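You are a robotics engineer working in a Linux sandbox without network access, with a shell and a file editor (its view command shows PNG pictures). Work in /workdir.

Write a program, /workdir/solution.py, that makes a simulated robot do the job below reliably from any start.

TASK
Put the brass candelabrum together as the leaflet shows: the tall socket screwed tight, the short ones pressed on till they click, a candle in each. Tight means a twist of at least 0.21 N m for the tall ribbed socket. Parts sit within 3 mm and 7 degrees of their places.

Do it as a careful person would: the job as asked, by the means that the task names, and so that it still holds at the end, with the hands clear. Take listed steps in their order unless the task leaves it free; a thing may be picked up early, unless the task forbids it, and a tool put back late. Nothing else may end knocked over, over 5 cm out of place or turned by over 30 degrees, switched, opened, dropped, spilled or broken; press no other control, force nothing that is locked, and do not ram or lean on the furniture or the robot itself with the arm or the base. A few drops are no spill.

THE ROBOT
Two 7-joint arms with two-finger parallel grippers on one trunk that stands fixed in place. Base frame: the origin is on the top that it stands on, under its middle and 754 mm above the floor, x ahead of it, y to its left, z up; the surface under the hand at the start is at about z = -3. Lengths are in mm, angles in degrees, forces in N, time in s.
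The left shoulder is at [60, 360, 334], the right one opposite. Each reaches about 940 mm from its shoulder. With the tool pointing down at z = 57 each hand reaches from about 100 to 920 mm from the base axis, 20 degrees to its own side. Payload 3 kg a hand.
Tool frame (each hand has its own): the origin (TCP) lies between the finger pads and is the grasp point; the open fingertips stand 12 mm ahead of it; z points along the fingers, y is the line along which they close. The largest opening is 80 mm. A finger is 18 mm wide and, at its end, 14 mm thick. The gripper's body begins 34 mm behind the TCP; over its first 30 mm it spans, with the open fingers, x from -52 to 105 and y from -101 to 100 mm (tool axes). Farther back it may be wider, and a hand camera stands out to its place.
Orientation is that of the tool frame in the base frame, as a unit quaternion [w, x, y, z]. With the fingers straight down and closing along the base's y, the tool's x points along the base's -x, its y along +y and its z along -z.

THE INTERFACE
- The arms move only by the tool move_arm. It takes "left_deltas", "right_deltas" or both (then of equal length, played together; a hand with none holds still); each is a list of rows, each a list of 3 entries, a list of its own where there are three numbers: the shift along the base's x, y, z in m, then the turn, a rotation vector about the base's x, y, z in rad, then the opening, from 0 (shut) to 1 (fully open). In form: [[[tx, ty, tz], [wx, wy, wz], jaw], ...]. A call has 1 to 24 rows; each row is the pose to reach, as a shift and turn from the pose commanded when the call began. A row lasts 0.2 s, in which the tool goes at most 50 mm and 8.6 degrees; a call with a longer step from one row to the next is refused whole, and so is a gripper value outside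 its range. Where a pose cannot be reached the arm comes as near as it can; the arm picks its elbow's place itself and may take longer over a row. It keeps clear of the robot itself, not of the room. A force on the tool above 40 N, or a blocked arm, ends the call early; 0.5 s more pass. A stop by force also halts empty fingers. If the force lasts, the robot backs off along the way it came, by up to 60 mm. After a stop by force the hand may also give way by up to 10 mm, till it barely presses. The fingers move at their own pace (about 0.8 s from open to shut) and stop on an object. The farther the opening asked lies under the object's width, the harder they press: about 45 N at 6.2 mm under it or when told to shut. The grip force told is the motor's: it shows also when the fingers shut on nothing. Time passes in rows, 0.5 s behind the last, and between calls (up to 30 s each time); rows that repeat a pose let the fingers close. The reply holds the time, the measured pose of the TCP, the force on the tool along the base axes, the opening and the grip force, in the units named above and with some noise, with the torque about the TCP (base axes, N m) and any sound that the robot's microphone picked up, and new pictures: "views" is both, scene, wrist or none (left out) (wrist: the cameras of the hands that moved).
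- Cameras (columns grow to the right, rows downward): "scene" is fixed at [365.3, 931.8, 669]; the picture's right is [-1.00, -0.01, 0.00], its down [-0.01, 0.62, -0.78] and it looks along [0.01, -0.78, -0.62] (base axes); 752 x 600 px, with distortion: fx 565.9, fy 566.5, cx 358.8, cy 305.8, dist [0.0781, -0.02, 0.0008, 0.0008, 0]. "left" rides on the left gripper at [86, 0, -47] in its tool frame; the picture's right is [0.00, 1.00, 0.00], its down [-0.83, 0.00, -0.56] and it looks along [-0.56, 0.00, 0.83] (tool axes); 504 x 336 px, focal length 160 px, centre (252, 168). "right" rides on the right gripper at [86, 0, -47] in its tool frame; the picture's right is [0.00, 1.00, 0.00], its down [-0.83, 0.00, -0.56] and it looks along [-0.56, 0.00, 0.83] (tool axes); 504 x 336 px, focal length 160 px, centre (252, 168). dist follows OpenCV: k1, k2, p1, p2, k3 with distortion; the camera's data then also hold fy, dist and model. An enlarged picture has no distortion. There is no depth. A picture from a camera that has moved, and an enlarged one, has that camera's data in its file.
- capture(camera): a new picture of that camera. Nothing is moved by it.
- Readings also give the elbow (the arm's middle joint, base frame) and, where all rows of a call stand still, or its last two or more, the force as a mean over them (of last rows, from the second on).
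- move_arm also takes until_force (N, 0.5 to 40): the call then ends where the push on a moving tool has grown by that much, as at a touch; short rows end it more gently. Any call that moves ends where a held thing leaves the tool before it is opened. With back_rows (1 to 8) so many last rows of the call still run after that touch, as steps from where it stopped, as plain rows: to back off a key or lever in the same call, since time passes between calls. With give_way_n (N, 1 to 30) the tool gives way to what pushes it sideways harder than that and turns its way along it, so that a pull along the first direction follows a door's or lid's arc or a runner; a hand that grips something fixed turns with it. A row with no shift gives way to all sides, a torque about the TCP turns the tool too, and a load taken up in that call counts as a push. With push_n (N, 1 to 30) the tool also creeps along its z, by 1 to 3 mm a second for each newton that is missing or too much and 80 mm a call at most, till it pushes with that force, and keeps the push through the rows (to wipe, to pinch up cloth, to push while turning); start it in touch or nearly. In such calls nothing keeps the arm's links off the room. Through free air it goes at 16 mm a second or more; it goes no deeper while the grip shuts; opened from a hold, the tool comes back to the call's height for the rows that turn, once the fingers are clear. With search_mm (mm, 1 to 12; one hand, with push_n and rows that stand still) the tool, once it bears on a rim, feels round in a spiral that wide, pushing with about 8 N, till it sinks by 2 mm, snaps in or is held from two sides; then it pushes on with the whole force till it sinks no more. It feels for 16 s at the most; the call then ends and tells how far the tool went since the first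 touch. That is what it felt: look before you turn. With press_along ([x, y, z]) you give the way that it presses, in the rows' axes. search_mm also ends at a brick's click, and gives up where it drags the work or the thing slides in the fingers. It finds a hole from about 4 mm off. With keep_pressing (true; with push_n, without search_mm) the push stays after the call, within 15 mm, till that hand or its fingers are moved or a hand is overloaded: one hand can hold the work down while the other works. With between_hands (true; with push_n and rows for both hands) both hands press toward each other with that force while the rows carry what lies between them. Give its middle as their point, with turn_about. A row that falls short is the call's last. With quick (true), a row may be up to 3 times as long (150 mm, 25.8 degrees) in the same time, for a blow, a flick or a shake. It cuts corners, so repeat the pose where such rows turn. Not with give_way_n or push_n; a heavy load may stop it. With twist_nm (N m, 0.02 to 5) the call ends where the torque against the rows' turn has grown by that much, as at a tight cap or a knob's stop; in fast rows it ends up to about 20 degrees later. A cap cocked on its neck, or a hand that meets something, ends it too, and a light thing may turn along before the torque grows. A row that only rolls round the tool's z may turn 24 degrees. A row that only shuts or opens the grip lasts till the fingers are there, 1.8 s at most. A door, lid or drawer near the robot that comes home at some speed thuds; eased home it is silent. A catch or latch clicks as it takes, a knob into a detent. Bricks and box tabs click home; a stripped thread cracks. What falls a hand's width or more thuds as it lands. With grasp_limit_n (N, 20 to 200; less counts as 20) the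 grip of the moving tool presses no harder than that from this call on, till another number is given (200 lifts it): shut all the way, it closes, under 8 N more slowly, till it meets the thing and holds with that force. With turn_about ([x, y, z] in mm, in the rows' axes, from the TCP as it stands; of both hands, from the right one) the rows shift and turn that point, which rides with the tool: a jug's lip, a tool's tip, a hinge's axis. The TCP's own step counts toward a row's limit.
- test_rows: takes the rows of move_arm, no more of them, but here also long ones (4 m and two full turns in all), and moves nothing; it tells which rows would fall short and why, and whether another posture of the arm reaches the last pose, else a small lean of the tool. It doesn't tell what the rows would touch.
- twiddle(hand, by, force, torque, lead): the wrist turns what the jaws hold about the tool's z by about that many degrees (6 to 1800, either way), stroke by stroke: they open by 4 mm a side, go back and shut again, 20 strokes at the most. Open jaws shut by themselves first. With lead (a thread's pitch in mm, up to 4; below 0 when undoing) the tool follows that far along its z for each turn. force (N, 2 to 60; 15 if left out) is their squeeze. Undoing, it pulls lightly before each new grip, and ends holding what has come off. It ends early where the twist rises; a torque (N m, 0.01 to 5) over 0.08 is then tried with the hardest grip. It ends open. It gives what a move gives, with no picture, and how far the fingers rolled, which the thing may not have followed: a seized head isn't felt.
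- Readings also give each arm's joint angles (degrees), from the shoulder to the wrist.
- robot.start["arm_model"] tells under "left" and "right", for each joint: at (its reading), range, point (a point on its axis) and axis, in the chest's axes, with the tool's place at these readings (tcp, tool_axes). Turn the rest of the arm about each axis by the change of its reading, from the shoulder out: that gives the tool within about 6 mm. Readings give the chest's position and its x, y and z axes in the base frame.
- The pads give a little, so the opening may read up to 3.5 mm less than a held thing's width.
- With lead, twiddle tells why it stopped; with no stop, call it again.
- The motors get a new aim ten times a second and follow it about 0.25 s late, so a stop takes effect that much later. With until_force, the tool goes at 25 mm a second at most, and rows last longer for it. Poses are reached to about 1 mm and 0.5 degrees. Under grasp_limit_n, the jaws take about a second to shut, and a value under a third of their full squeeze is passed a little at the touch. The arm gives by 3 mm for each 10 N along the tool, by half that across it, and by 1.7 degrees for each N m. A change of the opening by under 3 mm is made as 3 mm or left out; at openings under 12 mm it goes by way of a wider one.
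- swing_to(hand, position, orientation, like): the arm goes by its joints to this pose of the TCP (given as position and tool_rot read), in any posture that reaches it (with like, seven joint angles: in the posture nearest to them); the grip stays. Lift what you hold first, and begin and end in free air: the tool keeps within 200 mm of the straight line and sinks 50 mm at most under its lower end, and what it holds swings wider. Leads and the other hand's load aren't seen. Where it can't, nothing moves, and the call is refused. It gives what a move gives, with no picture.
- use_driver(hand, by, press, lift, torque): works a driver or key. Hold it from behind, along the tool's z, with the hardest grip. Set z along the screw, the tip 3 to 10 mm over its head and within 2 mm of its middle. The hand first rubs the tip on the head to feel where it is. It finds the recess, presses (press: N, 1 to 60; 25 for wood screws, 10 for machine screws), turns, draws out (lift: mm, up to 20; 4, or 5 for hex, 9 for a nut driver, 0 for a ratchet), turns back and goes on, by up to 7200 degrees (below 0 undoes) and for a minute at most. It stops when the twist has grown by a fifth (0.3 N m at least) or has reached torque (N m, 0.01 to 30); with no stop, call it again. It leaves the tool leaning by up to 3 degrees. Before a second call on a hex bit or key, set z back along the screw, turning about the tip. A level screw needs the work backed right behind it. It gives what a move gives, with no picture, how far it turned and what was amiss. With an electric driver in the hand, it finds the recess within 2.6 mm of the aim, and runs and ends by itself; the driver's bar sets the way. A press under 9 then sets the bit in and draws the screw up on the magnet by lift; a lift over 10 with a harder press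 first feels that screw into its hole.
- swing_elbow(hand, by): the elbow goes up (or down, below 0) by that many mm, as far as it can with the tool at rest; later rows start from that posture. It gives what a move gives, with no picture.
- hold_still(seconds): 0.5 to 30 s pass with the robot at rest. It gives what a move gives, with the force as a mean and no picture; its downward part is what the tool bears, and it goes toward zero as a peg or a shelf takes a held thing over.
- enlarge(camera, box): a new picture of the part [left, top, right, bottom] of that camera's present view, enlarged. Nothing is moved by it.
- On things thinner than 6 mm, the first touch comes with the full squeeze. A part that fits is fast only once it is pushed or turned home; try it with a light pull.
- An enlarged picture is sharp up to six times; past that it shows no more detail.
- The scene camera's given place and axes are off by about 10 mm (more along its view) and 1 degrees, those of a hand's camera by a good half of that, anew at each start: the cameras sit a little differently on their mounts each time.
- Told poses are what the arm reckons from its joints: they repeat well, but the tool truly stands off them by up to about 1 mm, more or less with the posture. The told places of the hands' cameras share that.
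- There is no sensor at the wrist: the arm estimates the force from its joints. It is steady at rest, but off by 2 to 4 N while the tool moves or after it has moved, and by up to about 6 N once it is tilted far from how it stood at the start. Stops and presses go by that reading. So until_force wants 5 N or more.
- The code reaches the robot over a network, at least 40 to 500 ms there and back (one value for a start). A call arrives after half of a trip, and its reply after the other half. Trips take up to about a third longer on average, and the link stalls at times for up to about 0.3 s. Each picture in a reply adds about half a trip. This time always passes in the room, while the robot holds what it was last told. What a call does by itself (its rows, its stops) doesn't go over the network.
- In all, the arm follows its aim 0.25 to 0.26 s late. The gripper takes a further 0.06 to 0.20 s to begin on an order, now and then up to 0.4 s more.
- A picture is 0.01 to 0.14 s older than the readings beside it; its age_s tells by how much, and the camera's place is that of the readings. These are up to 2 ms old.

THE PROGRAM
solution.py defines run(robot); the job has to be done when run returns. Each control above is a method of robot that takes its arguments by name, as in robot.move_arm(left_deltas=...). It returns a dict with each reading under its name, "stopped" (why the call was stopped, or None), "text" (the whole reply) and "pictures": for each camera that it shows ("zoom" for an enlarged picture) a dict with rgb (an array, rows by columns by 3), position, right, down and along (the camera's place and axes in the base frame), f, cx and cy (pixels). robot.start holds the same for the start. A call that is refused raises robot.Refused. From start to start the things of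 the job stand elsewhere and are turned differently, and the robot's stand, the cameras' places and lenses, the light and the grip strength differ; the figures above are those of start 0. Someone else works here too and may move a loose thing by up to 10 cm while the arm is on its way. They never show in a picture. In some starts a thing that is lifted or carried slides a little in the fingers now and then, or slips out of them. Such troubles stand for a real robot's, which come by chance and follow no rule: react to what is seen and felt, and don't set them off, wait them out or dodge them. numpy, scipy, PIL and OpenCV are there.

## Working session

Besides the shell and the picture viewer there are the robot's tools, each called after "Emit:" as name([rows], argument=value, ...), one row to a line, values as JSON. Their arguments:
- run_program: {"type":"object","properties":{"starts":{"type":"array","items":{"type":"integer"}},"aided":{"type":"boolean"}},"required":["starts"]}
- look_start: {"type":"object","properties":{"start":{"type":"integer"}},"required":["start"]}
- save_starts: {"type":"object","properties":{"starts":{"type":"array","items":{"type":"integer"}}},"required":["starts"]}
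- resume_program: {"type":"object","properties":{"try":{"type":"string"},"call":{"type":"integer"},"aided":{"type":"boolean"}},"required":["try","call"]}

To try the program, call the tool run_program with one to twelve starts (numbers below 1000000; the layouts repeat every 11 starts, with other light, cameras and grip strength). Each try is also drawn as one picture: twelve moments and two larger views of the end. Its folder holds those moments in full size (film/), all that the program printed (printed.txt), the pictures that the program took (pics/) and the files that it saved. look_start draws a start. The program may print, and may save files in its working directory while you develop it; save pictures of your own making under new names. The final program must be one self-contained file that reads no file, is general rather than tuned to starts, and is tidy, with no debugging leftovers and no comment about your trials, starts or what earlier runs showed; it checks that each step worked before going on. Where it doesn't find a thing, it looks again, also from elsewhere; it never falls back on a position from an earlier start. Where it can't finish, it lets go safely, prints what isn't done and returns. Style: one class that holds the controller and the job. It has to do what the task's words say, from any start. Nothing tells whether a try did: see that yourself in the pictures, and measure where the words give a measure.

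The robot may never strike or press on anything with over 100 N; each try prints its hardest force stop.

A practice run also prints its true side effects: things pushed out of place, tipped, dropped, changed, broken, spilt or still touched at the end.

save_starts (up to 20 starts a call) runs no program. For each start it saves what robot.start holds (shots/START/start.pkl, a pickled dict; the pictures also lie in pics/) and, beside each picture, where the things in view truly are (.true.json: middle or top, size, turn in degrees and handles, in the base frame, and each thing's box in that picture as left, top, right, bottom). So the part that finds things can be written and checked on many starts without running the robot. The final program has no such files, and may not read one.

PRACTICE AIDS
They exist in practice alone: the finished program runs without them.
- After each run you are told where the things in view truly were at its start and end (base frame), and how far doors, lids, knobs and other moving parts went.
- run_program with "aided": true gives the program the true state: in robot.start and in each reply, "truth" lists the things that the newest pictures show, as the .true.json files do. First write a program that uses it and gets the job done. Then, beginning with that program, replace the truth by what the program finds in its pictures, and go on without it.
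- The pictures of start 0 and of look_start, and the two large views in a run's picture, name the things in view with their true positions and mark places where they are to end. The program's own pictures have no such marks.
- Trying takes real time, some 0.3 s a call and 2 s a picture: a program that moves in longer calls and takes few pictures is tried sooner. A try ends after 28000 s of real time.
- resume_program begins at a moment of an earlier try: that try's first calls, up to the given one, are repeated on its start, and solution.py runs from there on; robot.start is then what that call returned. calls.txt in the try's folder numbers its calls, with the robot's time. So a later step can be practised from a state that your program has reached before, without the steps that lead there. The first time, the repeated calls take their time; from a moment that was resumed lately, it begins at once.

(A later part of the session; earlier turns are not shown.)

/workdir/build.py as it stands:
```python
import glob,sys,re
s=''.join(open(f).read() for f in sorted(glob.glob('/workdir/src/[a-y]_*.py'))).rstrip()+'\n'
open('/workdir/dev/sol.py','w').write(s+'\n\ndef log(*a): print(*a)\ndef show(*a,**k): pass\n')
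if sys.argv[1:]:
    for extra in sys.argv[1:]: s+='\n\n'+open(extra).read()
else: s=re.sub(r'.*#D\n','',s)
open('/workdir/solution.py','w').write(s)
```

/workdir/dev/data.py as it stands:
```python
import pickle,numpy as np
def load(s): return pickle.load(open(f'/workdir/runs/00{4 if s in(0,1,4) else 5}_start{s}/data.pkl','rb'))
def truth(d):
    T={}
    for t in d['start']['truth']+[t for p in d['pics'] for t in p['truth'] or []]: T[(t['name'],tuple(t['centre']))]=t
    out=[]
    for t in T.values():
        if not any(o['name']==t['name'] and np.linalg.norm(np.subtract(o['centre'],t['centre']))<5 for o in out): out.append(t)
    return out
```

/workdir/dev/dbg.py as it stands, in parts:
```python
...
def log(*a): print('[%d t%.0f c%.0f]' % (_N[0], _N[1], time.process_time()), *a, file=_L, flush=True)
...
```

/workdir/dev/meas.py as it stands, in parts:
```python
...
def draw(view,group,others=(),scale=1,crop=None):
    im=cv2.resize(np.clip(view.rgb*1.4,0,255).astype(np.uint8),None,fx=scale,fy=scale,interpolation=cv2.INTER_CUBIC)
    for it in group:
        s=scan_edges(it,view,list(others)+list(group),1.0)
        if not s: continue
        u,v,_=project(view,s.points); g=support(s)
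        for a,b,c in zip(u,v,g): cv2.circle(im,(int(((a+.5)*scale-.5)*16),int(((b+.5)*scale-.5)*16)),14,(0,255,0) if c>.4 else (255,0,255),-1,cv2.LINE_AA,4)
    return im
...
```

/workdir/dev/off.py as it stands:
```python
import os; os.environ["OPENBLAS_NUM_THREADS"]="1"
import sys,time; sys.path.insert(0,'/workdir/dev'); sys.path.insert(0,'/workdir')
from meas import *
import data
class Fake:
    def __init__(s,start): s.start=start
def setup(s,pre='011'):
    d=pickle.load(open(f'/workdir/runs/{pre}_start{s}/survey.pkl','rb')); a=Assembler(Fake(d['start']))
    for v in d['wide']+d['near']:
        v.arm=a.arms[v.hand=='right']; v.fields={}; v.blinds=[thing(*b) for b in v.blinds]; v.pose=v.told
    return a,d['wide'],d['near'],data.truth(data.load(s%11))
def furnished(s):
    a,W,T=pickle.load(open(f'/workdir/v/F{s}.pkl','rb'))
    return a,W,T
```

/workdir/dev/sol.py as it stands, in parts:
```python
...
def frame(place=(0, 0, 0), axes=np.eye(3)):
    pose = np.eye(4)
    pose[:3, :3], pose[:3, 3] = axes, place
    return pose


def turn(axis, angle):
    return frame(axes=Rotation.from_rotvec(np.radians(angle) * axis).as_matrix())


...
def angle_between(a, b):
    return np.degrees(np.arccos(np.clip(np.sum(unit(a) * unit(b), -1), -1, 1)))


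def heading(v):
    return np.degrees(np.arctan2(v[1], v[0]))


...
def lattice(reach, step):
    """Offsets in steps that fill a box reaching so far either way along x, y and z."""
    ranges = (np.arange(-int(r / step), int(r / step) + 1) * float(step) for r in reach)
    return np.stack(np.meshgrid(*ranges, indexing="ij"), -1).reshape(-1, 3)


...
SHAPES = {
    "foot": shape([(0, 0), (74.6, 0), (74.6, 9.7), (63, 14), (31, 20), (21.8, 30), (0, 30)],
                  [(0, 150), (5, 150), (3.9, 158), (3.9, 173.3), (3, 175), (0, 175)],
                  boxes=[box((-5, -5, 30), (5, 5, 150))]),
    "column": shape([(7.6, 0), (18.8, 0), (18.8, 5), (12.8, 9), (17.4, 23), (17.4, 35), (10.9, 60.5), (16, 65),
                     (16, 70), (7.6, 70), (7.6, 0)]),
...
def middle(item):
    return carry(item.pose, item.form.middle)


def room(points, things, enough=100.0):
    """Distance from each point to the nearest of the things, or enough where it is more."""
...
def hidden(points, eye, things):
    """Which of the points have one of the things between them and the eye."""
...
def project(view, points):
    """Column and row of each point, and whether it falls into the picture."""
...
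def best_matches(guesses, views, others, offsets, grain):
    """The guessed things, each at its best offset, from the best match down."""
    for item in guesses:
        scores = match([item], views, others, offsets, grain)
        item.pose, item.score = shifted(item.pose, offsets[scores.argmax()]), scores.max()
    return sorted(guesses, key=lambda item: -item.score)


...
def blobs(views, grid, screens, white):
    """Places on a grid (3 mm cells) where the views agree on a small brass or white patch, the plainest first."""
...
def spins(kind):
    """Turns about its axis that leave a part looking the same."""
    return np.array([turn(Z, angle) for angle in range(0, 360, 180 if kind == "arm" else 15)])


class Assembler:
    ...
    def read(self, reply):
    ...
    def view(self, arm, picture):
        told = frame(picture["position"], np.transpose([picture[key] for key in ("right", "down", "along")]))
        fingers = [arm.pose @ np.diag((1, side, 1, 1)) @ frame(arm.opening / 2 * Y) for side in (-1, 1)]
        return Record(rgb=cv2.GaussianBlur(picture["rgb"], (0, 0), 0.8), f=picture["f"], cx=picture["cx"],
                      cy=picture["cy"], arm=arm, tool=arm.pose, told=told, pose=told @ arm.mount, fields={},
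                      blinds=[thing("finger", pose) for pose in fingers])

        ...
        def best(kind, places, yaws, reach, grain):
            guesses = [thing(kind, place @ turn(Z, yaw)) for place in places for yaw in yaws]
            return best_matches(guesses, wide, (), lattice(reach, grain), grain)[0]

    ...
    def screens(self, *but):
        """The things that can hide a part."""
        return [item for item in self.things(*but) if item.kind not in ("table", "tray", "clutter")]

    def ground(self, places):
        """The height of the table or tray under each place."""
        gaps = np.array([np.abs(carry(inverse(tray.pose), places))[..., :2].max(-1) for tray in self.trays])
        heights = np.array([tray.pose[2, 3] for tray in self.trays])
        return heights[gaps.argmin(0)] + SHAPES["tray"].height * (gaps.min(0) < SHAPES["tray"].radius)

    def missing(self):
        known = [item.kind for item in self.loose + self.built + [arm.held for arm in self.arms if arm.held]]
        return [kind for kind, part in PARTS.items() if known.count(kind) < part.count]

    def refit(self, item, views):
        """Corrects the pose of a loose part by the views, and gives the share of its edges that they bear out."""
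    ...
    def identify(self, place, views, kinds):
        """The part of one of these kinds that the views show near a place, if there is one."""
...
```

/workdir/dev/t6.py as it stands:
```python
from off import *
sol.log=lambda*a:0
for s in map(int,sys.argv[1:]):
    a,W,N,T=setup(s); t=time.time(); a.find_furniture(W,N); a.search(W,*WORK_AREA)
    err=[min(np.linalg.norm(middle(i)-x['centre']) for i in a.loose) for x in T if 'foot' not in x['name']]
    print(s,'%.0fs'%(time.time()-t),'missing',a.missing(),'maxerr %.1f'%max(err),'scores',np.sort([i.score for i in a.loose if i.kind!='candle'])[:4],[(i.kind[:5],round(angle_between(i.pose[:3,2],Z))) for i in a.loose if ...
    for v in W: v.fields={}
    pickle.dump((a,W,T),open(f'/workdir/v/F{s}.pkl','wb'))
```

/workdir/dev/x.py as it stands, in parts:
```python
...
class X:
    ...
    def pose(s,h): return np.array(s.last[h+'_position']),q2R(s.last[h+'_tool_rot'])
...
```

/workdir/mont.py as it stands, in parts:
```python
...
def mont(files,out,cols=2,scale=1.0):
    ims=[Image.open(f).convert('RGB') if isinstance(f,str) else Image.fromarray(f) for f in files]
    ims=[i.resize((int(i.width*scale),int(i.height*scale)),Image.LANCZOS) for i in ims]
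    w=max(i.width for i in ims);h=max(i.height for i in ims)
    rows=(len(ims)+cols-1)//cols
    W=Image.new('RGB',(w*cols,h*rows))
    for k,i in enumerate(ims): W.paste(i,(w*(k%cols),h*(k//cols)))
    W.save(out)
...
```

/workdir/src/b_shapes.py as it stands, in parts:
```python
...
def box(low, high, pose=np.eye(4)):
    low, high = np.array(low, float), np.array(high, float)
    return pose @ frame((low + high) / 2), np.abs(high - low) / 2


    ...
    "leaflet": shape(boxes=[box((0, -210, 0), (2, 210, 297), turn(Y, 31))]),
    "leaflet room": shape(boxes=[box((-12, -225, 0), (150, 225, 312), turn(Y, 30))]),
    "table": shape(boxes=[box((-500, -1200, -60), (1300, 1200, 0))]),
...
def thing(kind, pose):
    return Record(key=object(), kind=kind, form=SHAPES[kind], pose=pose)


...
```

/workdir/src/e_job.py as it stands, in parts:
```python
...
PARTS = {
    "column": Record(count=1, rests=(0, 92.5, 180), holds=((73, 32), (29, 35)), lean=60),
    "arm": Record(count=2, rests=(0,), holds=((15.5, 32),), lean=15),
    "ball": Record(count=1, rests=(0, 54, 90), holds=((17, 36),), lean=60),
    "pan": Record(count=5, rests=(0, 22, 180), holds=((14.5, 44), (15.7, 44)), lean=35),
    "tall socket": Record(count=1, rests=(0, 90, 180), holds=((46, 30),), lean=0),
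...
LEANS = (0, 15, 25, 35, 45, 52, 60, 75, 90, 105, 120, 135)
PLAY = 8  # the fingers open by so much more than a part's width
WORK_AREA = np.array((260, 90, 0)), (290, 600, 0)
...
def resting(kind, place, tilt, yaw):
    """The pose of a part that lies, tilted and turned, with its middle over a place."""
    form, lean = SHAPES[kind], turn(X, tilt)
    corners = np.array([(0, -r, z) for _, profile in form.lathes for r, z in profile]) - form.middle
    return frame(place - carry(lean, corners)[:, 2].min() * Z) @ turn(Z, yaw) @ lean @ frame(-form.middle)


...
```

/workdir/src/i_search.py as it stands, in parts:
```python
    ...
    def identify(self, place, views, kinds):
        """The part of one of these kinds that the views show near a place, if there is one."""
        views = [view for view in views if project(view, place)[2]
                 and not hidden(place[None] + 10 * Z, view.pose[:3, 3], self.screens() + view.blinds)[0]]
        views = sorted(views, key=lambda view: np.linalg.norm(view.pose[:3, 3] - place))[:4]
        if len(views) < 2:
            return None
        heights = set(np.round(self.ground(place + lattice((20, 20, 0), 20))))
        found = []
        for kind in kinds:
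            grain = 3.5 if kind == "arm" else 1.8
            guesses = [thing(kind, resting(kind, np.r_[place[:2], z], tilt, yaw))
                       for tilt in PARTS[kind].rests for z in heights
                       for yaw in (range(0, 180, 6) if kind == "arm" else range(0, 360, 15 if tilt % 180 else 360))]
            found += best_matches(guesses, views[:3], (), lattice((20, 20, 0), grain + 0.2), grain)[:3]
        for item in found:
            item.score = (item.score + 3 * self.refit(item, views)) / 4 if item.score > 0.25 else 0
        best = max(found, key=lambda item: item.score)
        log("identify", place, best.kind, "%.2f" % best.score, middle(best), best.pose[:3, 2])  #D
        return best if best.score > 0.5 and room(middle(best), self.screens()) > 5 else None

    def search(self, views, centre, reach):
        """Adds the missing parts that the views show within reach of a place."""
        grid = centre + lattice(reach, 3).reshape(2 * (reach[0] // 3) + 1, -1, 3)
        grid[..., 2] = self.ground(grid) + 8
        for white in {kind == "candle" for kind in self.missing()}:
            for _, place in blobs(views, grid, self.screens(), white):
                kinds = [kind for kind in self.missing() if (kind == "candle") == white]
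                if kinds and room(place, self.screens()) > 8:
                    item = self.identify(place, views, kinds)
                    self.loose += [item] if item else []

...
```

View /workdir/v/a.png

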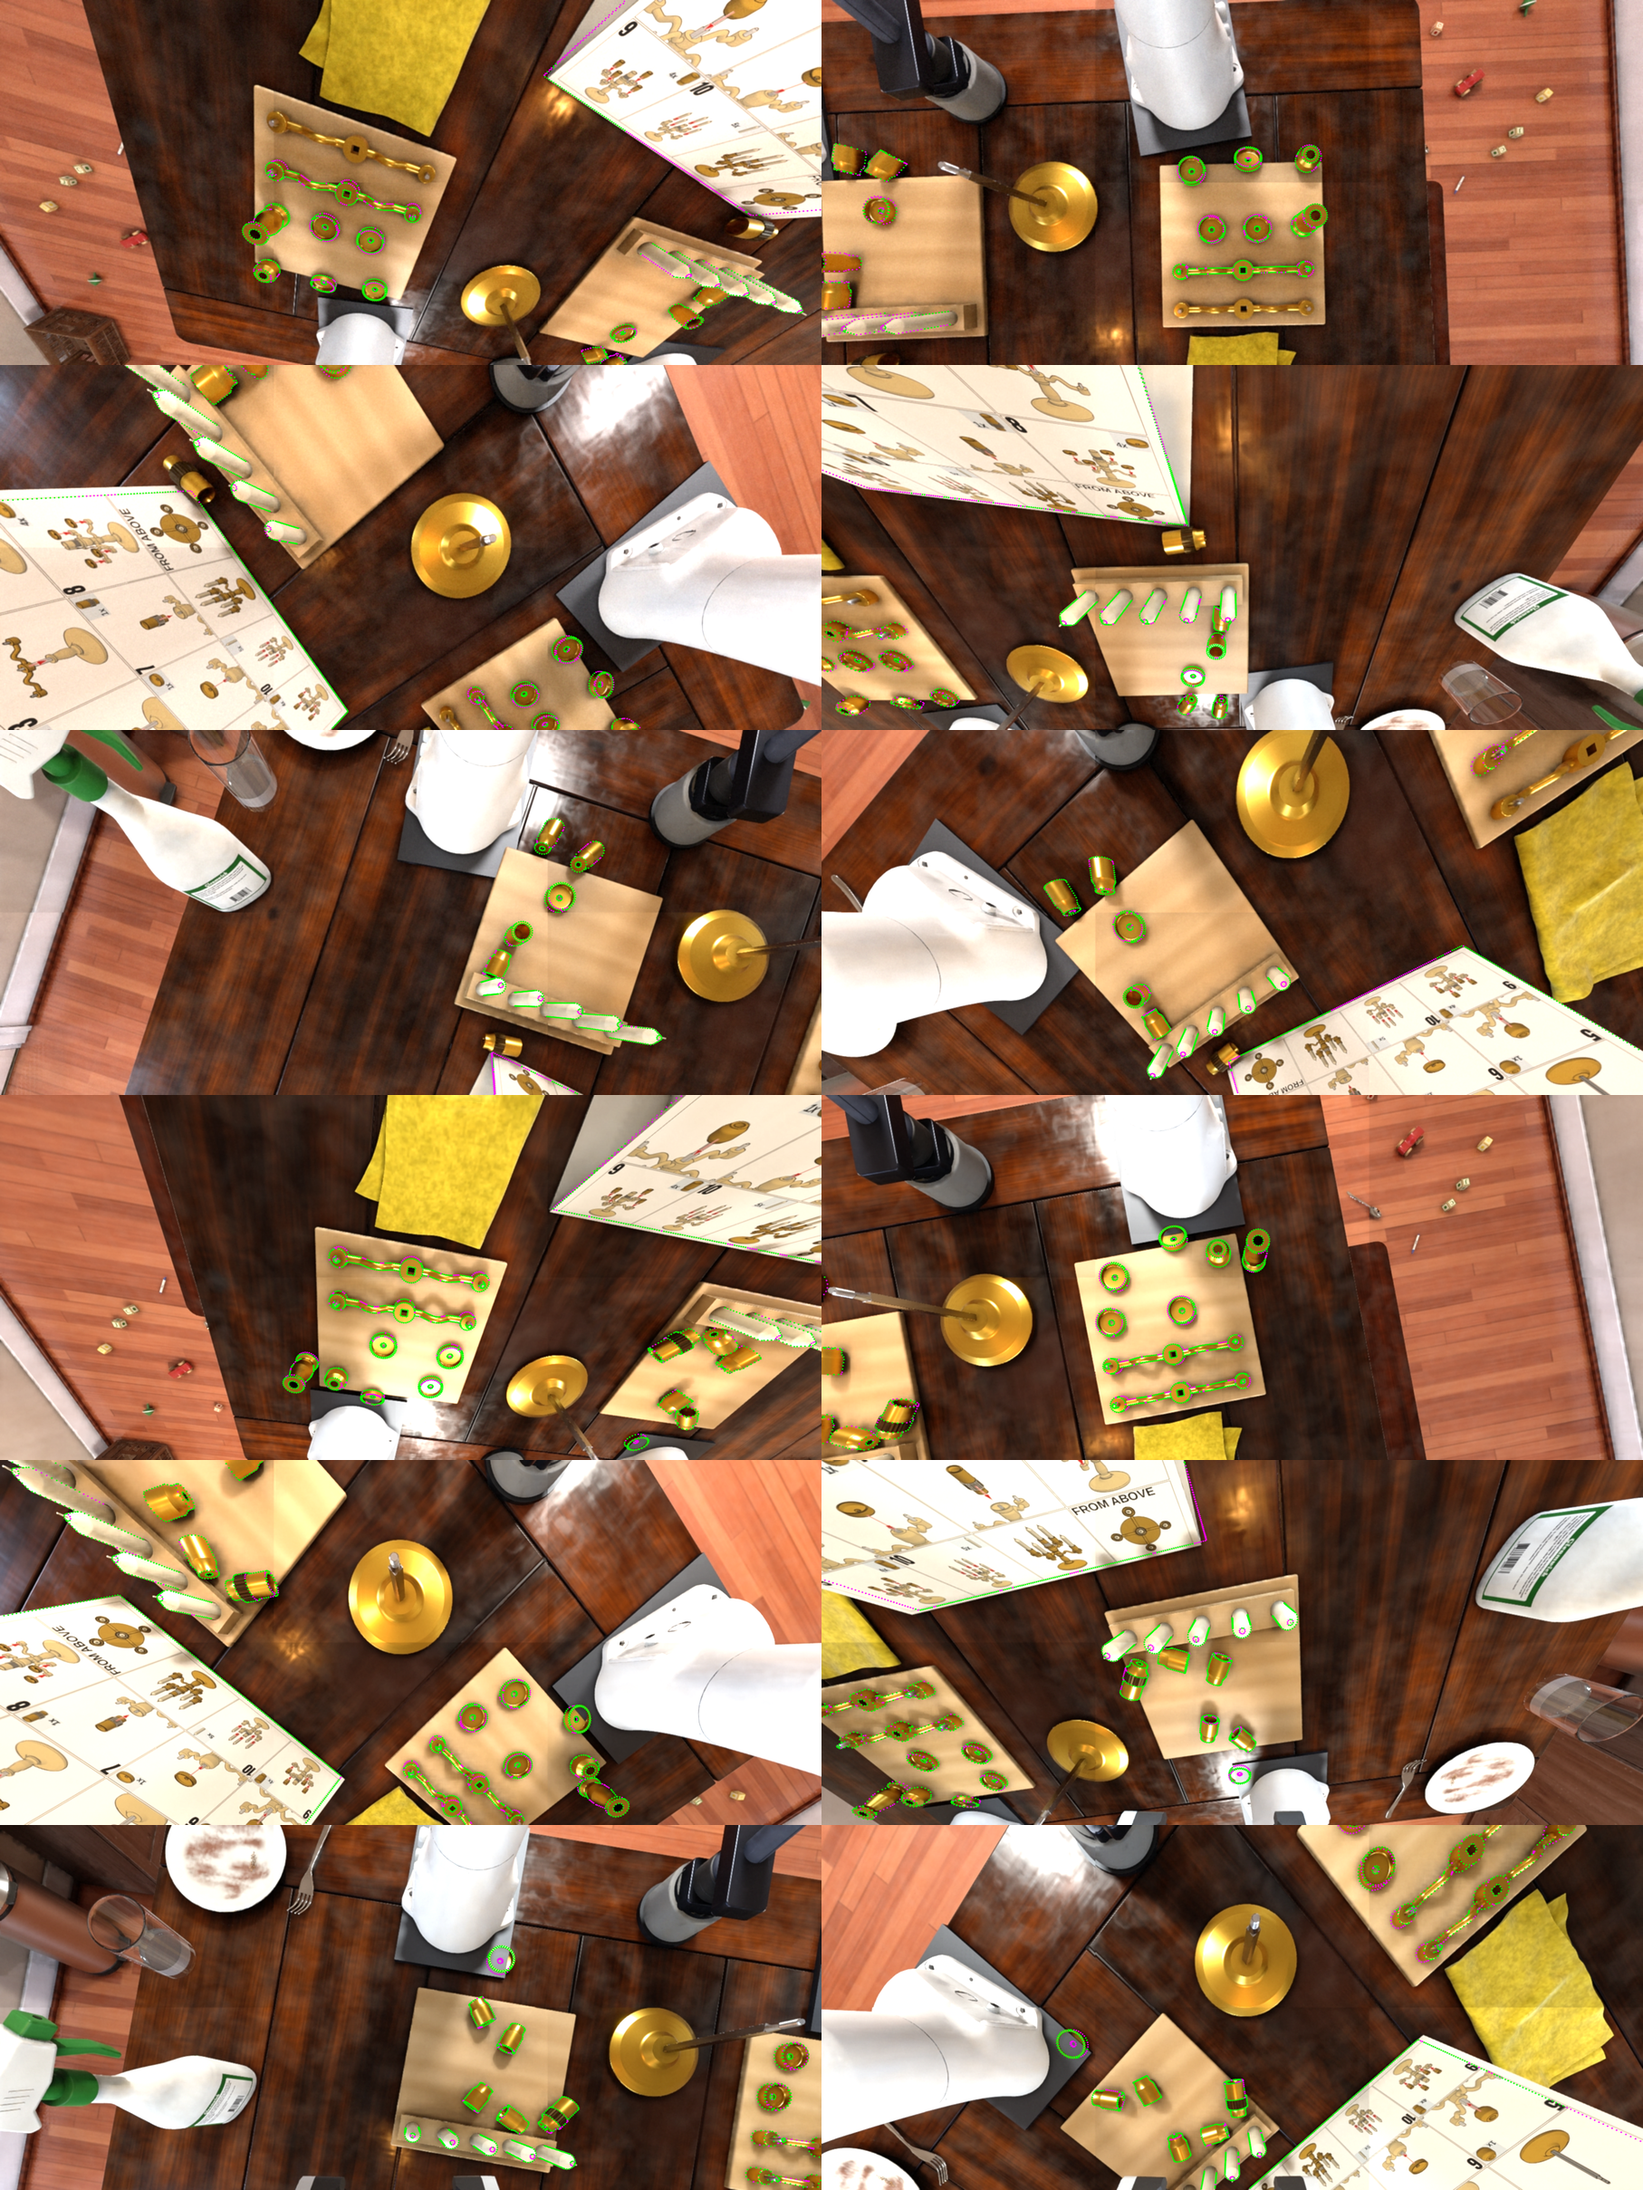

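```bash
cd /workdir && python3 - <<'E'
import re
def sub(f,a,b,n=1):
    s=open(f).read(); assert a in s,(f,a); open(f,'w').write(s.replace(a,b) if n==0 else s.replace(a,b,n))
sub('src/b_shapes.py','box((-12, -225, 0), (150, 225, 312), turn(Y, 30))','box((-4, -215, 0), (150, 215, 312), turn(Y, 28.5))')
sub('src/e_job.py','rests=(0, 22, 180)','rests=(0, 180)')
sub('src/i_search.py','''            guesses = [thing(kind, resting(kind, np.r_[place[:2], z], tilt, yaw))
                       for tilt in PARTS[kind].rests for z in heights
''','''            tilts = PARTS[kind].rests + (PROPPED,) * (kind in ("ball", "pan"))
            guesses = [thing(kind, resting(kind, np.r_[place[:2], z], tilt, yaw)) for tilt in tilts for z in heights
''')
sub('src/i_search.py','return best if best.score > 0.5 and room','return best if best.score > (0.4 if best.kind == "arm" else 0.48) and room')
sub('src/e_job.py','PLAY = 8 ','PROPPED = 24  # the tilt of a low part that rests on a tray\'s edge\nPLAY = 8 ')
E
cat > dev/ed.py <<'E'
def sub(f,a,b,n=1):
    f='/workdir/src/'+[x for x in __import__('os').listdir('/workdir/src') if x.startswith(f)][0]
    s=open(f).read(); assert a in s,(f,a); open(f,'w').write(s.replace(a,b) if n==0 else s.replace(a,b,n))
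E
python3 build.py dev/dbg.py && (python3 dev/t6.py 0 1 2 3 4 5 > v/o1.txt & python3 dev/t6.py 6 7 8 9 10 > v/o2.txt; wait; cat v/o1.txt v/o2.txt)
```

```text
0 48s missing ['arm'] maxerr 133.9 scores [0.61 0.61 0.62 0.63] []
1 40s missing ['arm'] maxerr 62.1 scores [0.53 0.55 0.55 0.57] [('short', 101), ('pan', 24), ('short', 0)]
2 35s missing ['ball'] maxerr 92.2 scores [0.58 0.59 0.59 0.61] [('pan', 23)]
3 23s missing [] maxerr 1.2 scores [0.56 0.58 0.59 0.6 ] []
4 25s missing [] maxerr 1.7 scores [0.6  0.62 0.63 0.64] [('pan', 20)]
5 27s missing [] maxerr 1.6 scores [0.6  0.6  0.61 0.63] [('ball', 90), ('pan', 18)]
6 31s missing [] maxerr 1.5 scores [0.55 0.59 0.59 0.6 ] []
7 33s missing [] maxerr 2.2 scores [0.55 0.56 0.58 0.59] [('pan', 20), ('pan', 23), ('short', 0), ('ball', 10)]
8 29s missing [] maxerr 2.2 scores [0.59 0.59 0.6  0.61] [('short', 89), ('pan', 18)]
9 22s missing [] maxerr 3.0 scores [0.57 0.57 0.57 0.59] [('pan', 18), ('ball', 27)]
10 20s missing [] maxerr 1.6 scores [0.49 0.5  0.52 0.56] [('colum', 92)]
```

```bash
cd /workdir && cat > dev/t7.py <<'E'
from off import *
for s in map(int,sys.argv[1:]):
    a,W,T=furnished(s)
    for x in T:
        if 'foot' not in x['name'] and min(np.linalg.norm(middle(i)-x['centre']) for i in a.loose)>5:
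            p=np.array(x['centre']); g=p+lattice((120,120,0),3).reshape(81,81,3); g[...,2]=a.ground(g)+8
            print(s,x['name'],x['centre'],x['tilt'],[(round(b[0],2),b[1][:2].tolist(),round(float(room(b[1],a.screens())))) for b in blobs(W,g,a.screens(),False)],[(int(project(v,p)[2]),int(hidden(p[None],v.pose[:3,3],a.screens()+v.blinds)[0])) for v in W])
            kind=[k for k in PARTS if k.split()[-1] in x['name']][0]
            q=p.copy(); q[2]=a.ground(q)+8
            a.identify(q,W,[kind])
    print([(i.kind,middle(i).round().tolist(),round(i.score,2)) for i in a.loose if i.kind!='candle'])
E
python3 dev/t7.py 0 1 2
```

```text
0 curved arm [449.0, 358.0, 21.0] 0 [(np.float64(0.27), [329.0, 403.0], 5), (np.float64(0.23), [545.0, 418.0], 100), (np.float64(0.22), [389.0, 361.0], 53), (np.float64(0.22), [449.0, 349.0], 100), (np.float64(0.21), [434.0, 259.0], 81), (np.float64(0.21), [374.0, 268.0], 46), (np.float64(0.21), [485.0, 271.0], 100), (np.float64(0.19), [464.0, 451.0], 100), (np.float64(0.19), [335.0, 463.0], 0), (np.float64(0.18), [569.0, 238.0], 100), (np.float64(0.17), [401.0, 460.0], 50), (np.float64(0.13), [380.0, 304.0], 63), (np.float64(0.13), [440.0, 292.0], 100), (np.float64(0.07), [329.0, 250.0], 0), (np.float64(0.06), [518.0, 382.0], 100), (np.float64(0.05), [512.0, 328.0], 100), (np.float64(0.04), [569.0, 388.0], 100)] [(1, 0), (1, 0), (0, 0), (0, 0), (0, 0), (1, 0)]
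identify [449.  358.   14.8] arm 0.56 [449.57 358.    22.08] [-0. -0.  1.]
0 curved arm [388.0, 367.0, 21.0] 0 [(np.float64(0.39), [508.0, 331.0], 100), (np.float64(0.37), [502.0, 271.0], 100), (np.float64(0.37), [508.0, 382.0], 100), (np.float64(0.27), [301.0, 253.0], 5), (np.float64(0.26), [325.0, 406.0], 5), (np.float64(0.22), [388.0, 361.0], 52), (np.float64(0.22), [448.0, 349.0], 100), (np.float64(0.22), [433.0, 256.0], 78), (np.float64(0.21), [373.0, 268.0], 45), (np.float64(0.19), [463.0, 451.0], 100), (np.float64(0.18), [268.0, 376.0], 2), (np.float64(0.18), [334.0, 463.0], 0), (np.float64(0.18), [403.0, 460.0], 52), (np.float64(0.13), [379.0, 304.0], 62), (np.float64(0.13), [439.0, 292.0], 100)] [(1, 0), (1, 0), (1, 0), (1, 0), (0, 0), (0, 0)]
identify [388.  367.   14.8] arm 0.55 [388.48 367.41  21.56] [-0. -0.  1.]
[('short socket', [297.0, -298.0, 22.0], np.float64(0.73)), ('short socket', [212.0, -189.0, 21.0], np.float64(0.71)), ('column', [332.0, 477.0, 42.0], np.float64(0.76)), ('pan', [307.0, 251.0, 12.0], np.float64(0.66)), ('pan', [251.0, 378.0, 11.0], np.float64(0.62)), ('short socket', [279.0, -226.0, 21.0], np.float64(0.67)), ('pan', [323.0, 403.0, 12.0], np.float64(0.61)), ('ball', [259.0, 553.0, 12.0], np.float64(0.71)), ('tall socket', [316.0, -151.0, 23.0], np.float64(0.75)), ('short socket', [150.0, -151.0, 21.0], np.float64(0.61)), ('pan', [233.0, 289.0, 11.0], np.float64(0.63)), ('pan', [147.0, -271.0, 11.0], np.float64(0.64))]
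1 curved arm [439.0, 387.0, 20.0] 0 [(np.float64(0.27), [319.0, 432.0], 4), (np.float64(0.24), [532.0, 447.0], 100), (np.float64(0.22), [439.0, 381.0], 46), (np.float64(0.22), [559.0, 267.0], 95), (np.float64(0.21), [424.0, 288.0], 48), (np.float64(0.21), [334.0, 504.0], 0), (np.float64(0.2), [475.0, 300.0], 88), (np.float64(0.19), [454.0, 480.0], 49), (np.float64(0.19), [322.0, 492.0], 0), (np.float64(0.18), [319.0, 354.0], 3), (np.float64(0.16), [364.0, 285.0], 0), (np.float64(0.13), [430.0, 324.0], 56), (np.float64(0.11), [388.0, 381.0], 2), (np.float64(0.09), [379.0, 507.0], 6), (np.float64(0.07), [373.0, 309.0], 4), (np.float64(0.07), [370.0, 342.0], 6), (np.float64(0.06), [508.0, 411.0], 100), (np.float64(0.06), [400.0, 480.0], 5), (np.float64(0.06), [373.0, 420.0], 4), (np.float64(0.05), [388.0, 417.0], 3), (np.float64(0.05), [388.0, 456.0], 2), (np.float64(0.04), [382.0, 483.0], 4), (np.float64(0.04), [559.0, 420.0], 100), (np.float64(0.04), [508.0, 342.0], 100)] [(1, 0), (1, 0), (0, 0), (0, 0), (0, 0), (1, 0)]
identify [439.   387.    13.17] arm 0.40 [438.05 386.51  20.1 ] [0. 0. 1.]
[('short socket', [108.0, -153.0, 15.0], np.float64(0.65)), ('ball', [220.0, 529.0, 21.0], np.float64(0.66)), ('short socket', [301.0, -263.0, 21.0], np.float64(0.68)), ('column', [321.0, 506.0, 40.0], np.float64(0.71)), ('short socket', [84.0, -217.0, 11.0], np.float64(0.64)), ('pan', [202.0, 342.0, 10.0], np.float64(0.64)), ('pan', [199.0, 436.0, 8.0], np.float64(0.62)), ('short socket', [252.0, -244.0, 25.0], np.float64(0.76)), ('pan', [314.0, 431.0, 10.0], np.float64(0.55)), ('pan', [303.0, 357.0, 10.0], np.float64(0.57)), ('tall socket', [423.0, -234.0, 12.0], np.float64(0.55)), ('arm', [378.0, 396.0, 20.0], np.float64(0.53)), ('pan', [175.0, -181.0, 10.0], np.float64(0.66))]
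2 brass ball [226.0, 554.0, 13.0] 90 [(np.float64(0.3), [220.0, 566.0], 74), (np.float64(0.27), [235.0, 464.0], 5), (np.float64(0.26), [334.0, 482.0], 1), (np.float64(0.05), [106.0, 488.0], 32), (np.float64(0.04), [178.0, 533.0], 65)] [(1, 0), (1, 0), (0, 0), (1, 0), (0, 0), (0, 0)]
identify [226.   554.     2.96] ball 0.48 [226.64 553.27  13.52] [0.38 0.15 0.91]
[('column', [319.0, 476.0, 40.0], np.float64(0.77)), ('pan', [286.0, 237.0, 8.0], np.float64(0.7)), ('short socket', [200.0, -212.0, 20.0], np.float64(0.74)), ('pan', [240.0, 463.0, 9.0], np.float64(0.58)), ('pan', [311.0, 326.0, 10.0], np.float64(0.61)), ('pan', [213.0, 322.0, 10.0], np.float64(0.67)), ('tall socket', [336.0, -113.0, 22.0], np.float64(0.69)), ('short socket', [281.0, -144.0, 20.0], np.float64(0.74)), ('short socket', [250.0, -205.0, 20.0], np.float64(0.67)), ('arm', [383.0, 370.0, 20.0], np.float64(0.59)), ('pan', [200.0, -150.0, 10.0], np.float64(0.67)), ('arm', [445.0, 365.0, 20.0], np.float64(0.59)), ('short socket', [311.0, -248.0, 20.0], np.float64(0.63))]
```

```bash
cd /workdir && cat > dev/t7.py <<'E'
from off import *
for s,kind,p in ((0,'arm',(389,361)),(0,'arm',(449,349)),(1,'arm',(439,381)),(2,'ball',(220,566))):
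    a,W,T=furnished(s)
    place=np.r_[p,0.]; place[2]=a.ground(place)+8
    views=[view for view in W if project(view, place)[2]]
    views = sorted(views, key=lambda view: np.linalg.norm(view.pose[:3, 3] - place))[:4]
    for grain,ys in ((3.5,6),(3.5,4),(2.5,3),(5,6)) if kind=='arm' else ((1.8,15),):
        tilts = PARTS[kind].rests + (PROPPED,) * (kind in ("ball", "pan"))
        guesses = [thing(kind, resting(kind, np.r_[place[:2], place[2]-8], tilt, yaw)) for tilt in tilts
                       for yaw in (range(0, 180, ys) if kind == "arm" else range(0, 360, 15 if tilt % 180 else 360))]
        t=time.time();f=best_matches(guesses, views[:3], (), lattice((20, 20, 0), grain + 0.2), grain)[:3 if kind=='arm' else 10]; print(s,grain,ys,'%.1fs'%(time.time()-t))
        for i in f: 
            r=(round(i.score,2),middle(i).round(),round(heading(i.pose[:3,0])),round(angle_between(i.pose[:3,2],Z)))
            print('   ',*r,'->','%.2f'%a.refit(i,views),middle(i).round(),round(heading(i.pose[:3,0])),round(angle_between(i.pose[:3,2],Z)))
E
python3 dev/t7.py
```

```text
0 3.5 6 0.5s
    0.36 [393. 365.  22.] 78 0 -> 0.34 [392. 367.  22.] 79 0
    0.35 [385. 368.  22.] 84 0 -> 0.37 [386. 368.  21.] 83 0
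    0.26 [385. 365.  22.] 72 0 -> 0.34 [388. 367.  22.] 73 0
0 3.5 4 0.7s
    0.46 [389. 368.  22.] 80 0 -> 0.60 [388. 367.  22.] 81 0
    0.35 [385. 368.  22.] 84 0 -> 0.37 [386. 368.  21.] 83 0
    0.32 [389. 368.  22.] 76 0 -> 0.35 [389. 367.  22.] 77 0
0 2.5 3 1.1s
    0.67 [389. 366.  22.] 81 0 -> 0.60 [388. 367.  22.] 81 0
    0.44 [386. 369.  22.] 84 0 -> 0.35 [385. 368.  22.] 84 0
    0.42 [392. 366.  22.] 78 0 -> 0.35 [389. 367.  22.] 77 0
0 5 6 0.4s
    0.28 [389. 371.  22.] 78 0 -> 0.44 [388. 368.  22.] 81 0
    0.28 [389. 366.  22.] 84 0 -> 0.60 [388. 367.  22.] 81 0
    0.21 [384. 366.  22.] 72 0 -> 0.21 [383. 369.  22.] 72 0
0 3.5 6 0.5s
    0.39 [449. 360.  22.] 78 0 -> 0.38 [450. 358.  22.] 80 0
    0.38 [449. 356.  22.] 84 0 -> 0.60 [450. 358.  22.] 81 0
    0.27 [460. 360.  22.] 90 0 -> 0.25 [460. 358.  22.] 90 0
0 3.5 4 0.7s
    0.43 [453. 356.  22.] 80 0 -> 0.60 [450. 358.  22.] 81 0
    0.38 [449. 356.  22.] 84 0 -> 0.60 [450. 358.  22.] 81 0
    0.33 [449. 356.  22.] 76 0 -> 0.32 [450. 358.  22.] 77 0
0 2.5 3 1.1s
    0.57 [449. 357.  22.] 81 0 -> 0.60 [450. 358.  22.] 81 0
    0.43 [449. 357.  22.] 84 0 -> 0.60 [450. 358.  22.] 81 0
    0.42 [449. 360.  22.] 78 0 -> 0.32 [450. 358.  22.] 78 0
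0 5 6 0.4s
    0.33 [449. 359.  22.] 84 0 -> 0.60 [450. 358.  22.] 81 0
    0.31 [449. 359.  22.] 78 0 -> 0.32 [450. 358.  22.] 78 0
    0.25 [459. 359.  22.] 90 0 -> 0.24 [460. 358.  22.] 90 0
1 3.5 6 0.5s
    0.38 [435. 388.  20.] 78 0 -> 0.42 [438. 386.  20.] 81 0
    0.37 [439. 385.  20.] 84 0 -> 0.54 [438. 386.  20.] 81 0
    0.29 [446. 385.  20.] 72 0 -> 0.22 [449. 385.  20.] 72 6
1 3.5 4 0.6s
    0.43 [439. 385.  20.] 80 0 -> 0.54 [438. 386.  20.] 81 0
    0.37 [439. 385.  20.] 84 0 -> 0.54 [438. 386.  20.] 81 0
    0.33 [439. 385.  20.] 76 0 -> 0.31 [438. 387.  20.] 76 0
1 2.5 3 1.1s
    0.59 [439. 386.  20.] 81 0 -> 0.54 [438. 386.  20.] 81 0
    0.42 [436. 386.  20.] 84 0 -> 0.54 [438. 386.  20.] 81 0
    0.41 [442. 386.  20.] 78 0 -> 0.30 [441. 386.  20.] 78 0
1 5 6 0.4s
    0.31 [439. 386.  20.] 84 0 -> 0.34 [439. 386.  21.] 83 6
    0.29 [439. 386.  20.] 78 0 -> 0.30 [441. 386.  20.] 78 0
    0.23 [444. 386.  20.] 90 0 -> 0.26 [440. 387.  20.] 89 0
2 1.8 15 0.4s
    0.63 [226. 554.  14.] -105 54 -> 0.36 [227. 553.  14.] -108 60
    0.61 [226. 554.  14.] -90 54 -> 0.43 [227. 553.  14.] -83 61
    0.59 [226. 554.  14.] 105 24 -> 0.43 [227. 553.  13.] 107 24
    0.59 [226. 554.  14.] -45 24 -> 0.44 [227. 554.  14.] -45 19
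    0.58 [226. 554.  13.] 165 90 -> 0.59 [227. 553.  13.] 175 90
    0.58 [226. 554.  13.] -15 90 -> 0.59 [227. 553.  13.] -5 90
    0.57 [226. 554.  14.] 120 24 -> 0.43 [227. 553.  13.] 120 26
    0.56 [226. 554.  14.] -60 24 -> 0.43 [227. 554.  13.] -62 27
    0.56 [226. 554.  14.] -120 54 -> 0.36 [227. 553.  14.] -113 54
    0.56 [226. 554.  14.] 90 24 -> 0.42 [227. 553.  14.] 97 25
```

```bash
cd /workdir && python3 - <<'E'
import sys; sys.path.insert(0,'dev')
from ed import sub
s=open('src/i_search.py').read()
a=s.index('        found = []\n        for kind in kinds:'); b=s.index('    def search(')
s=s[:a]+'''        found = []
        for kind in kinds:
            grain = 2.5 if kind == "arm" else 1.8
            for tilt in PARTS[kind].rests + (PROPPED,) * (kind in ("ball", "pan")):
                yaws = range(0, 180, 3) if kind == "arm" else range(0, 360, 15 if tilt % 180 else 360)
                guesses = [thing(kind, resting(kind, np.r_[place[:2], z], tilt, yaw)) for z in heights for yaw in yaws]
                found += best_matches(guesses, views[:3], (), lattice((20, 20, 0), grain + 0.2), grain)[:2]
        enough = max(0.3, max(item.score for item in found) - 0.12)
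        for item in found:
            item.score = (item.score + 3 * self.refit(item, views)) / 4 if item.score > enough else 0
        best = max(found, key=lambda item: item.score)
        log("identify", place, best.kind, "%.2f" % best.score, middle(best), best.pose[:3, 2])  #D
        return best if best.score > 0.48 and room(middle(best), self.screens()) > 5 else None

'''+s[b:]
open('src/i_search.py','w').write(s)
sub('e_','''    """Turns about its axis that leave a part looking the same."""
    return np.array([turn(Z, angle) for angle in range(0, 360, 180 if kind == "arm" else 15)])''','''    """The turns that leave a part looking the same."""
    flips = [np.eye(4)] + [frame(SHAPES[kind].height * Z) @ turn(X, 180)] * (kind == "ball")
    return np.array([flip @ turn(Z, angle) for flip in flips for angle in range(0, 360, 180 if kind == "arm" else 15)])''')
E
python3 build.py dev/dbg.py && (python3 dev/t6.py 0 1 2 3 4 5 > v/o1.txt & python3 dev/t6.py 6 7 8 9 10 > v/o2.txt; wait; cat v/o1.txt v/o2.txt)
```

```text
0 31s missing [] maxerr 1.2 scores [0.59 0.61 0.61 0.61] []
1 33s missing [] maxerr 1.2 scores [0.55 0.55 0.55 0.57] [('short', 101), ('pan', 24), ('short', 0)]
2 31s missing [] maxerr 2.8 scores [0.58 0.59 0.6  0.61] [('ball', 90), ('pan', 23)]
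3 35s missing [] maxerr 1.2 scores [0.56 0.59 0.61 0.61] []
4 33s missing [] maxerr 1.7 scores [0.63 0.64 0.64 0.64] [('pan', 20)]
5 44s missing [] maxerr 1.3 scores [0.6  0.61 0.62 0.63] [('ball', 90)]
6 34s missing [] maxerr 1.5 scores [0.55 0.59 0.6  0.62] []
7 38s missing [] maxerr 2.2 scores [0.58 0.6  0.61 0.64] [('pan', 23), ('short', 0), ('ball', 10)]
8 36s missing [] maxerr 2.2 scores [0.59 0.61 0.61 0.62] [('short', 89), ('pan', 18)]
9 31s missing [] maxerr 1.5 scores [0.57 0.59 0.6  0.6 ] [('ball', 27)]
10 43s missing ['column'] maxerr 112.1 scores [0.52 0.52 0.54 0.56] []
```

```bash
cd /workdir && cat > dev/t7.py <<'E'
from off import *
for s in (5,7,9,10):
    a,W,T=furnished(s)
    print(s,[(x['name'],x['centre'],x['tilt']) for x in T if x['tilt'] and 'socket' not in x['name']])
    for x in T:
        if x['tilt'] and 'socket' not in x['name']:
            p=np.array(x['centre']); a.loose=[i for i in a.loose if np.linalg.norm(middle(i)-p)>10]
            g=p+lattice((45,45,0),3).reshape(31,31,3); g[...,2]=a.ground(g)+8
            for _,place in blobs(W,g,a.screens(),False)[:2]:
                old=a.refit
                def rf(item,views):
                    r=item.score,round(angle_between(item.pose[:3,2],Z)); sc=old(item,views); print('     ',item.kind,'%.2f %d'%r,'-> %.2f'%sc,round(angle_between(item.pose[:3,2],Z)),middle(item)); return sc
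                a.refit=rf; a.identify(place,W,a.missing()); a.refit=old
E
python3 dev/t7.py
```

```text
5 [('brass ball', [328.0, 565.0, 15.0], 90)]
      ball 0.52 0 -> 0.40 6 [327.61 566.36  12.78]
      ball 0.56 54 -> 0.39 48 [328.33 564.86  15.84]
      ball 0.52 54 -> 0.38 48 [328.32 565.04  15.95]
      ball 0.57 90 -> 0.62 90 [328.41 564.9   15.28]
      ball 0.57 90 -> 0.62 90 [328.41 564.9   15.28]
      ball 0.56 24 -> 0.45 24 [328.21 564.92  15.24]
      ball 0.55 24 -> 0.44 23 [328.32 564.96  15.22]
identify [325.   574.     4.89] ball 0.61 [328.41 564.9   15.28] [-0.26 -0.97 -0.  ]
7 [('drip pan', [129.0, -135.0, 6.0], 23), ('brass ball', [124.0, 507.0, 11.0], 11)]
      pan 0.61 0 -> 0.43 7 [ 130.65 -133.5     4.17]
      pan 0.59 0 -> 0.36 0 [ 128.59 -133.45   -2.27]
      pan 0.62 180 -> 0.36 180 [ 128.96 -133.19   -2.08]
      pan 0.55 180 -> 0.43 170 [ 131.52 -135.3     4.71]
      pan 0.65 24 -> 0.66 23 [ 128.81 -133.68    6.  ]
      pan 0.64 24 -> 0.66 23 [ 128.81 -133.68    6.  ]
identify [ 135.   -132.      1.21] pan 0.65 [ 128.81 -133.68    6.  ] [-0.39  0.01  0.92]
      ball 0.65 0 -> 0.68 10 [124.17 508.44  10.85]
      ball 0.55 0 -> 0.50 9 [127.9  506.27  16.89]
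      ball 0.58 54 -> 0.46 54 [126.55 508.34  13.81]
      ball 0.54 54 -> 0.44 59 [124.63 508.3   11.84]
      ball 0.61 90 -> 0.44 90 [125.55 509.29  12.63]
      ball 0.61 90 -> 0.44 90 [125.55 509.29  12.63]
      ball 0.64 24 -> 0.67 12 [124.81 508.13  11.39]
      ball 0.62 24 -> 0.67 12 [124.71 508.21  11.36]
      pan 0.54 24 -> 0.34 24 [124.56 512.38   9.04]
identify [130.   510.     2.16] ball 0.67 [124.17 508.44  10.85] [-0.17  0.    0.98]
9 [('brass ball', [188.0, 529.0, 16.0], 26)]
      ball 0.59 54 -> 0.40 54 [188.81 528.71  16.42]
      ball 0.70 24 -> 0.61 27 [188.85 528.57  15.76]
      ball 0.70 24 -> 0.61 27 [188.85 528.6   15.79]
identify [191.   532.     5.13] ball 0.64 [188.85 528.6   15.79] [-0.45  0.05  0.89]
10 [('tall column', [250.0, 626.0, 15.0], 93)]
      column 0.42 92 -> 0.63 92 [250.72 625.6   15.19]
      column 0.36 92 -> 0.32 92 [245.3  630.23  14.97]
identify [250.   647.     5.68] column 0.58 [250.72 625.6   15.19] [ 0.36  0.93 -0.04]
identify [205.   581.     5.68] column 0.00 [209. 587.  33.] [0. 0. 1.]
```

```bash
cd /workdir && python3 - <<'E'
import sys; sys.path.insert(0,'dev')
from ed import sub
sub('i_','''            grain = 2.5 if kind == "arm" else 1.8
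''','''            grain, reach = (2.5, 20) if kind == "arm" else (1.8, 9 + 0.6 * SHAPES[kind].half.max())
''')
sub('i_','lattice((20, 20, 0), grain + 0.2), grain)[:2]','lattice((reach, reach, 0), grain + 0.2), grain)[:2]')
sub('i_','- 0.12)','- 0.2)')
E
python3 build.py dev/dbg.py; cat > dev/t7.py <<'E'
from off import *
ims=[]
def crop(a,W,p,n=3):
    p=np.array(p,float); vs=sorted([v for v in W if project(v,p)[2]],key=lambda v:np.linalg.norm(v.pose[:3,3]-p))[:n]
    for v in vs:
        u,w,_=project(v,p); im=np.pad(draw(v,[i for i in a.loose if np.linalg.norm(middle(i)-p)<40],a.screens(),3),((100,100),(100,100),(0,0))); ims.append(im[int(3*w):int(3*w)+200,int(3*u):int(3*u)+200])
for s in (5,7,9):
    a,W,T=furnished(s)
    for i in list(a.loose):
        if i.kind=='pan' and min(np.linalg.norm(middle(i)-x['centre']) for x in T)>5:
            p=middle(i); a.loose.remove(i)
            old=a.refit
            def rf(item,views):
                r=item.score,round(angle_between(item.pose[:3,2],Z)); sc=old(item,views); print('     ',item.kind,'%.2f %d'%r,'-> %.2f'%sc,round(angle_between(item.pose[:3,2],Z)),middle(item)); return sc
            a.refit=rf; a.loose.append(a.identify(p,W,a.missing())); a.refit=old; crop(a,W,p)
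mont.mont(ims,'/workdir/v/a.png',6)
E
python3 dev/t7.py
```

```text
Traceback (most recent call last):
  File "/workdir/dev/t7.py", line 16, in <module>
    mont.mont(ims,'/workdir/v/a.png',6)
    ~~~~~~~~~^^^^^^^^^^^^^^^^^^^^^^^^^^
  File "/workdir/mont.py", line 6, in mont
    w=max(i.width for i in ims);h=max(i.height for i in ims)
ValueError: max() iterable argument is empty
```

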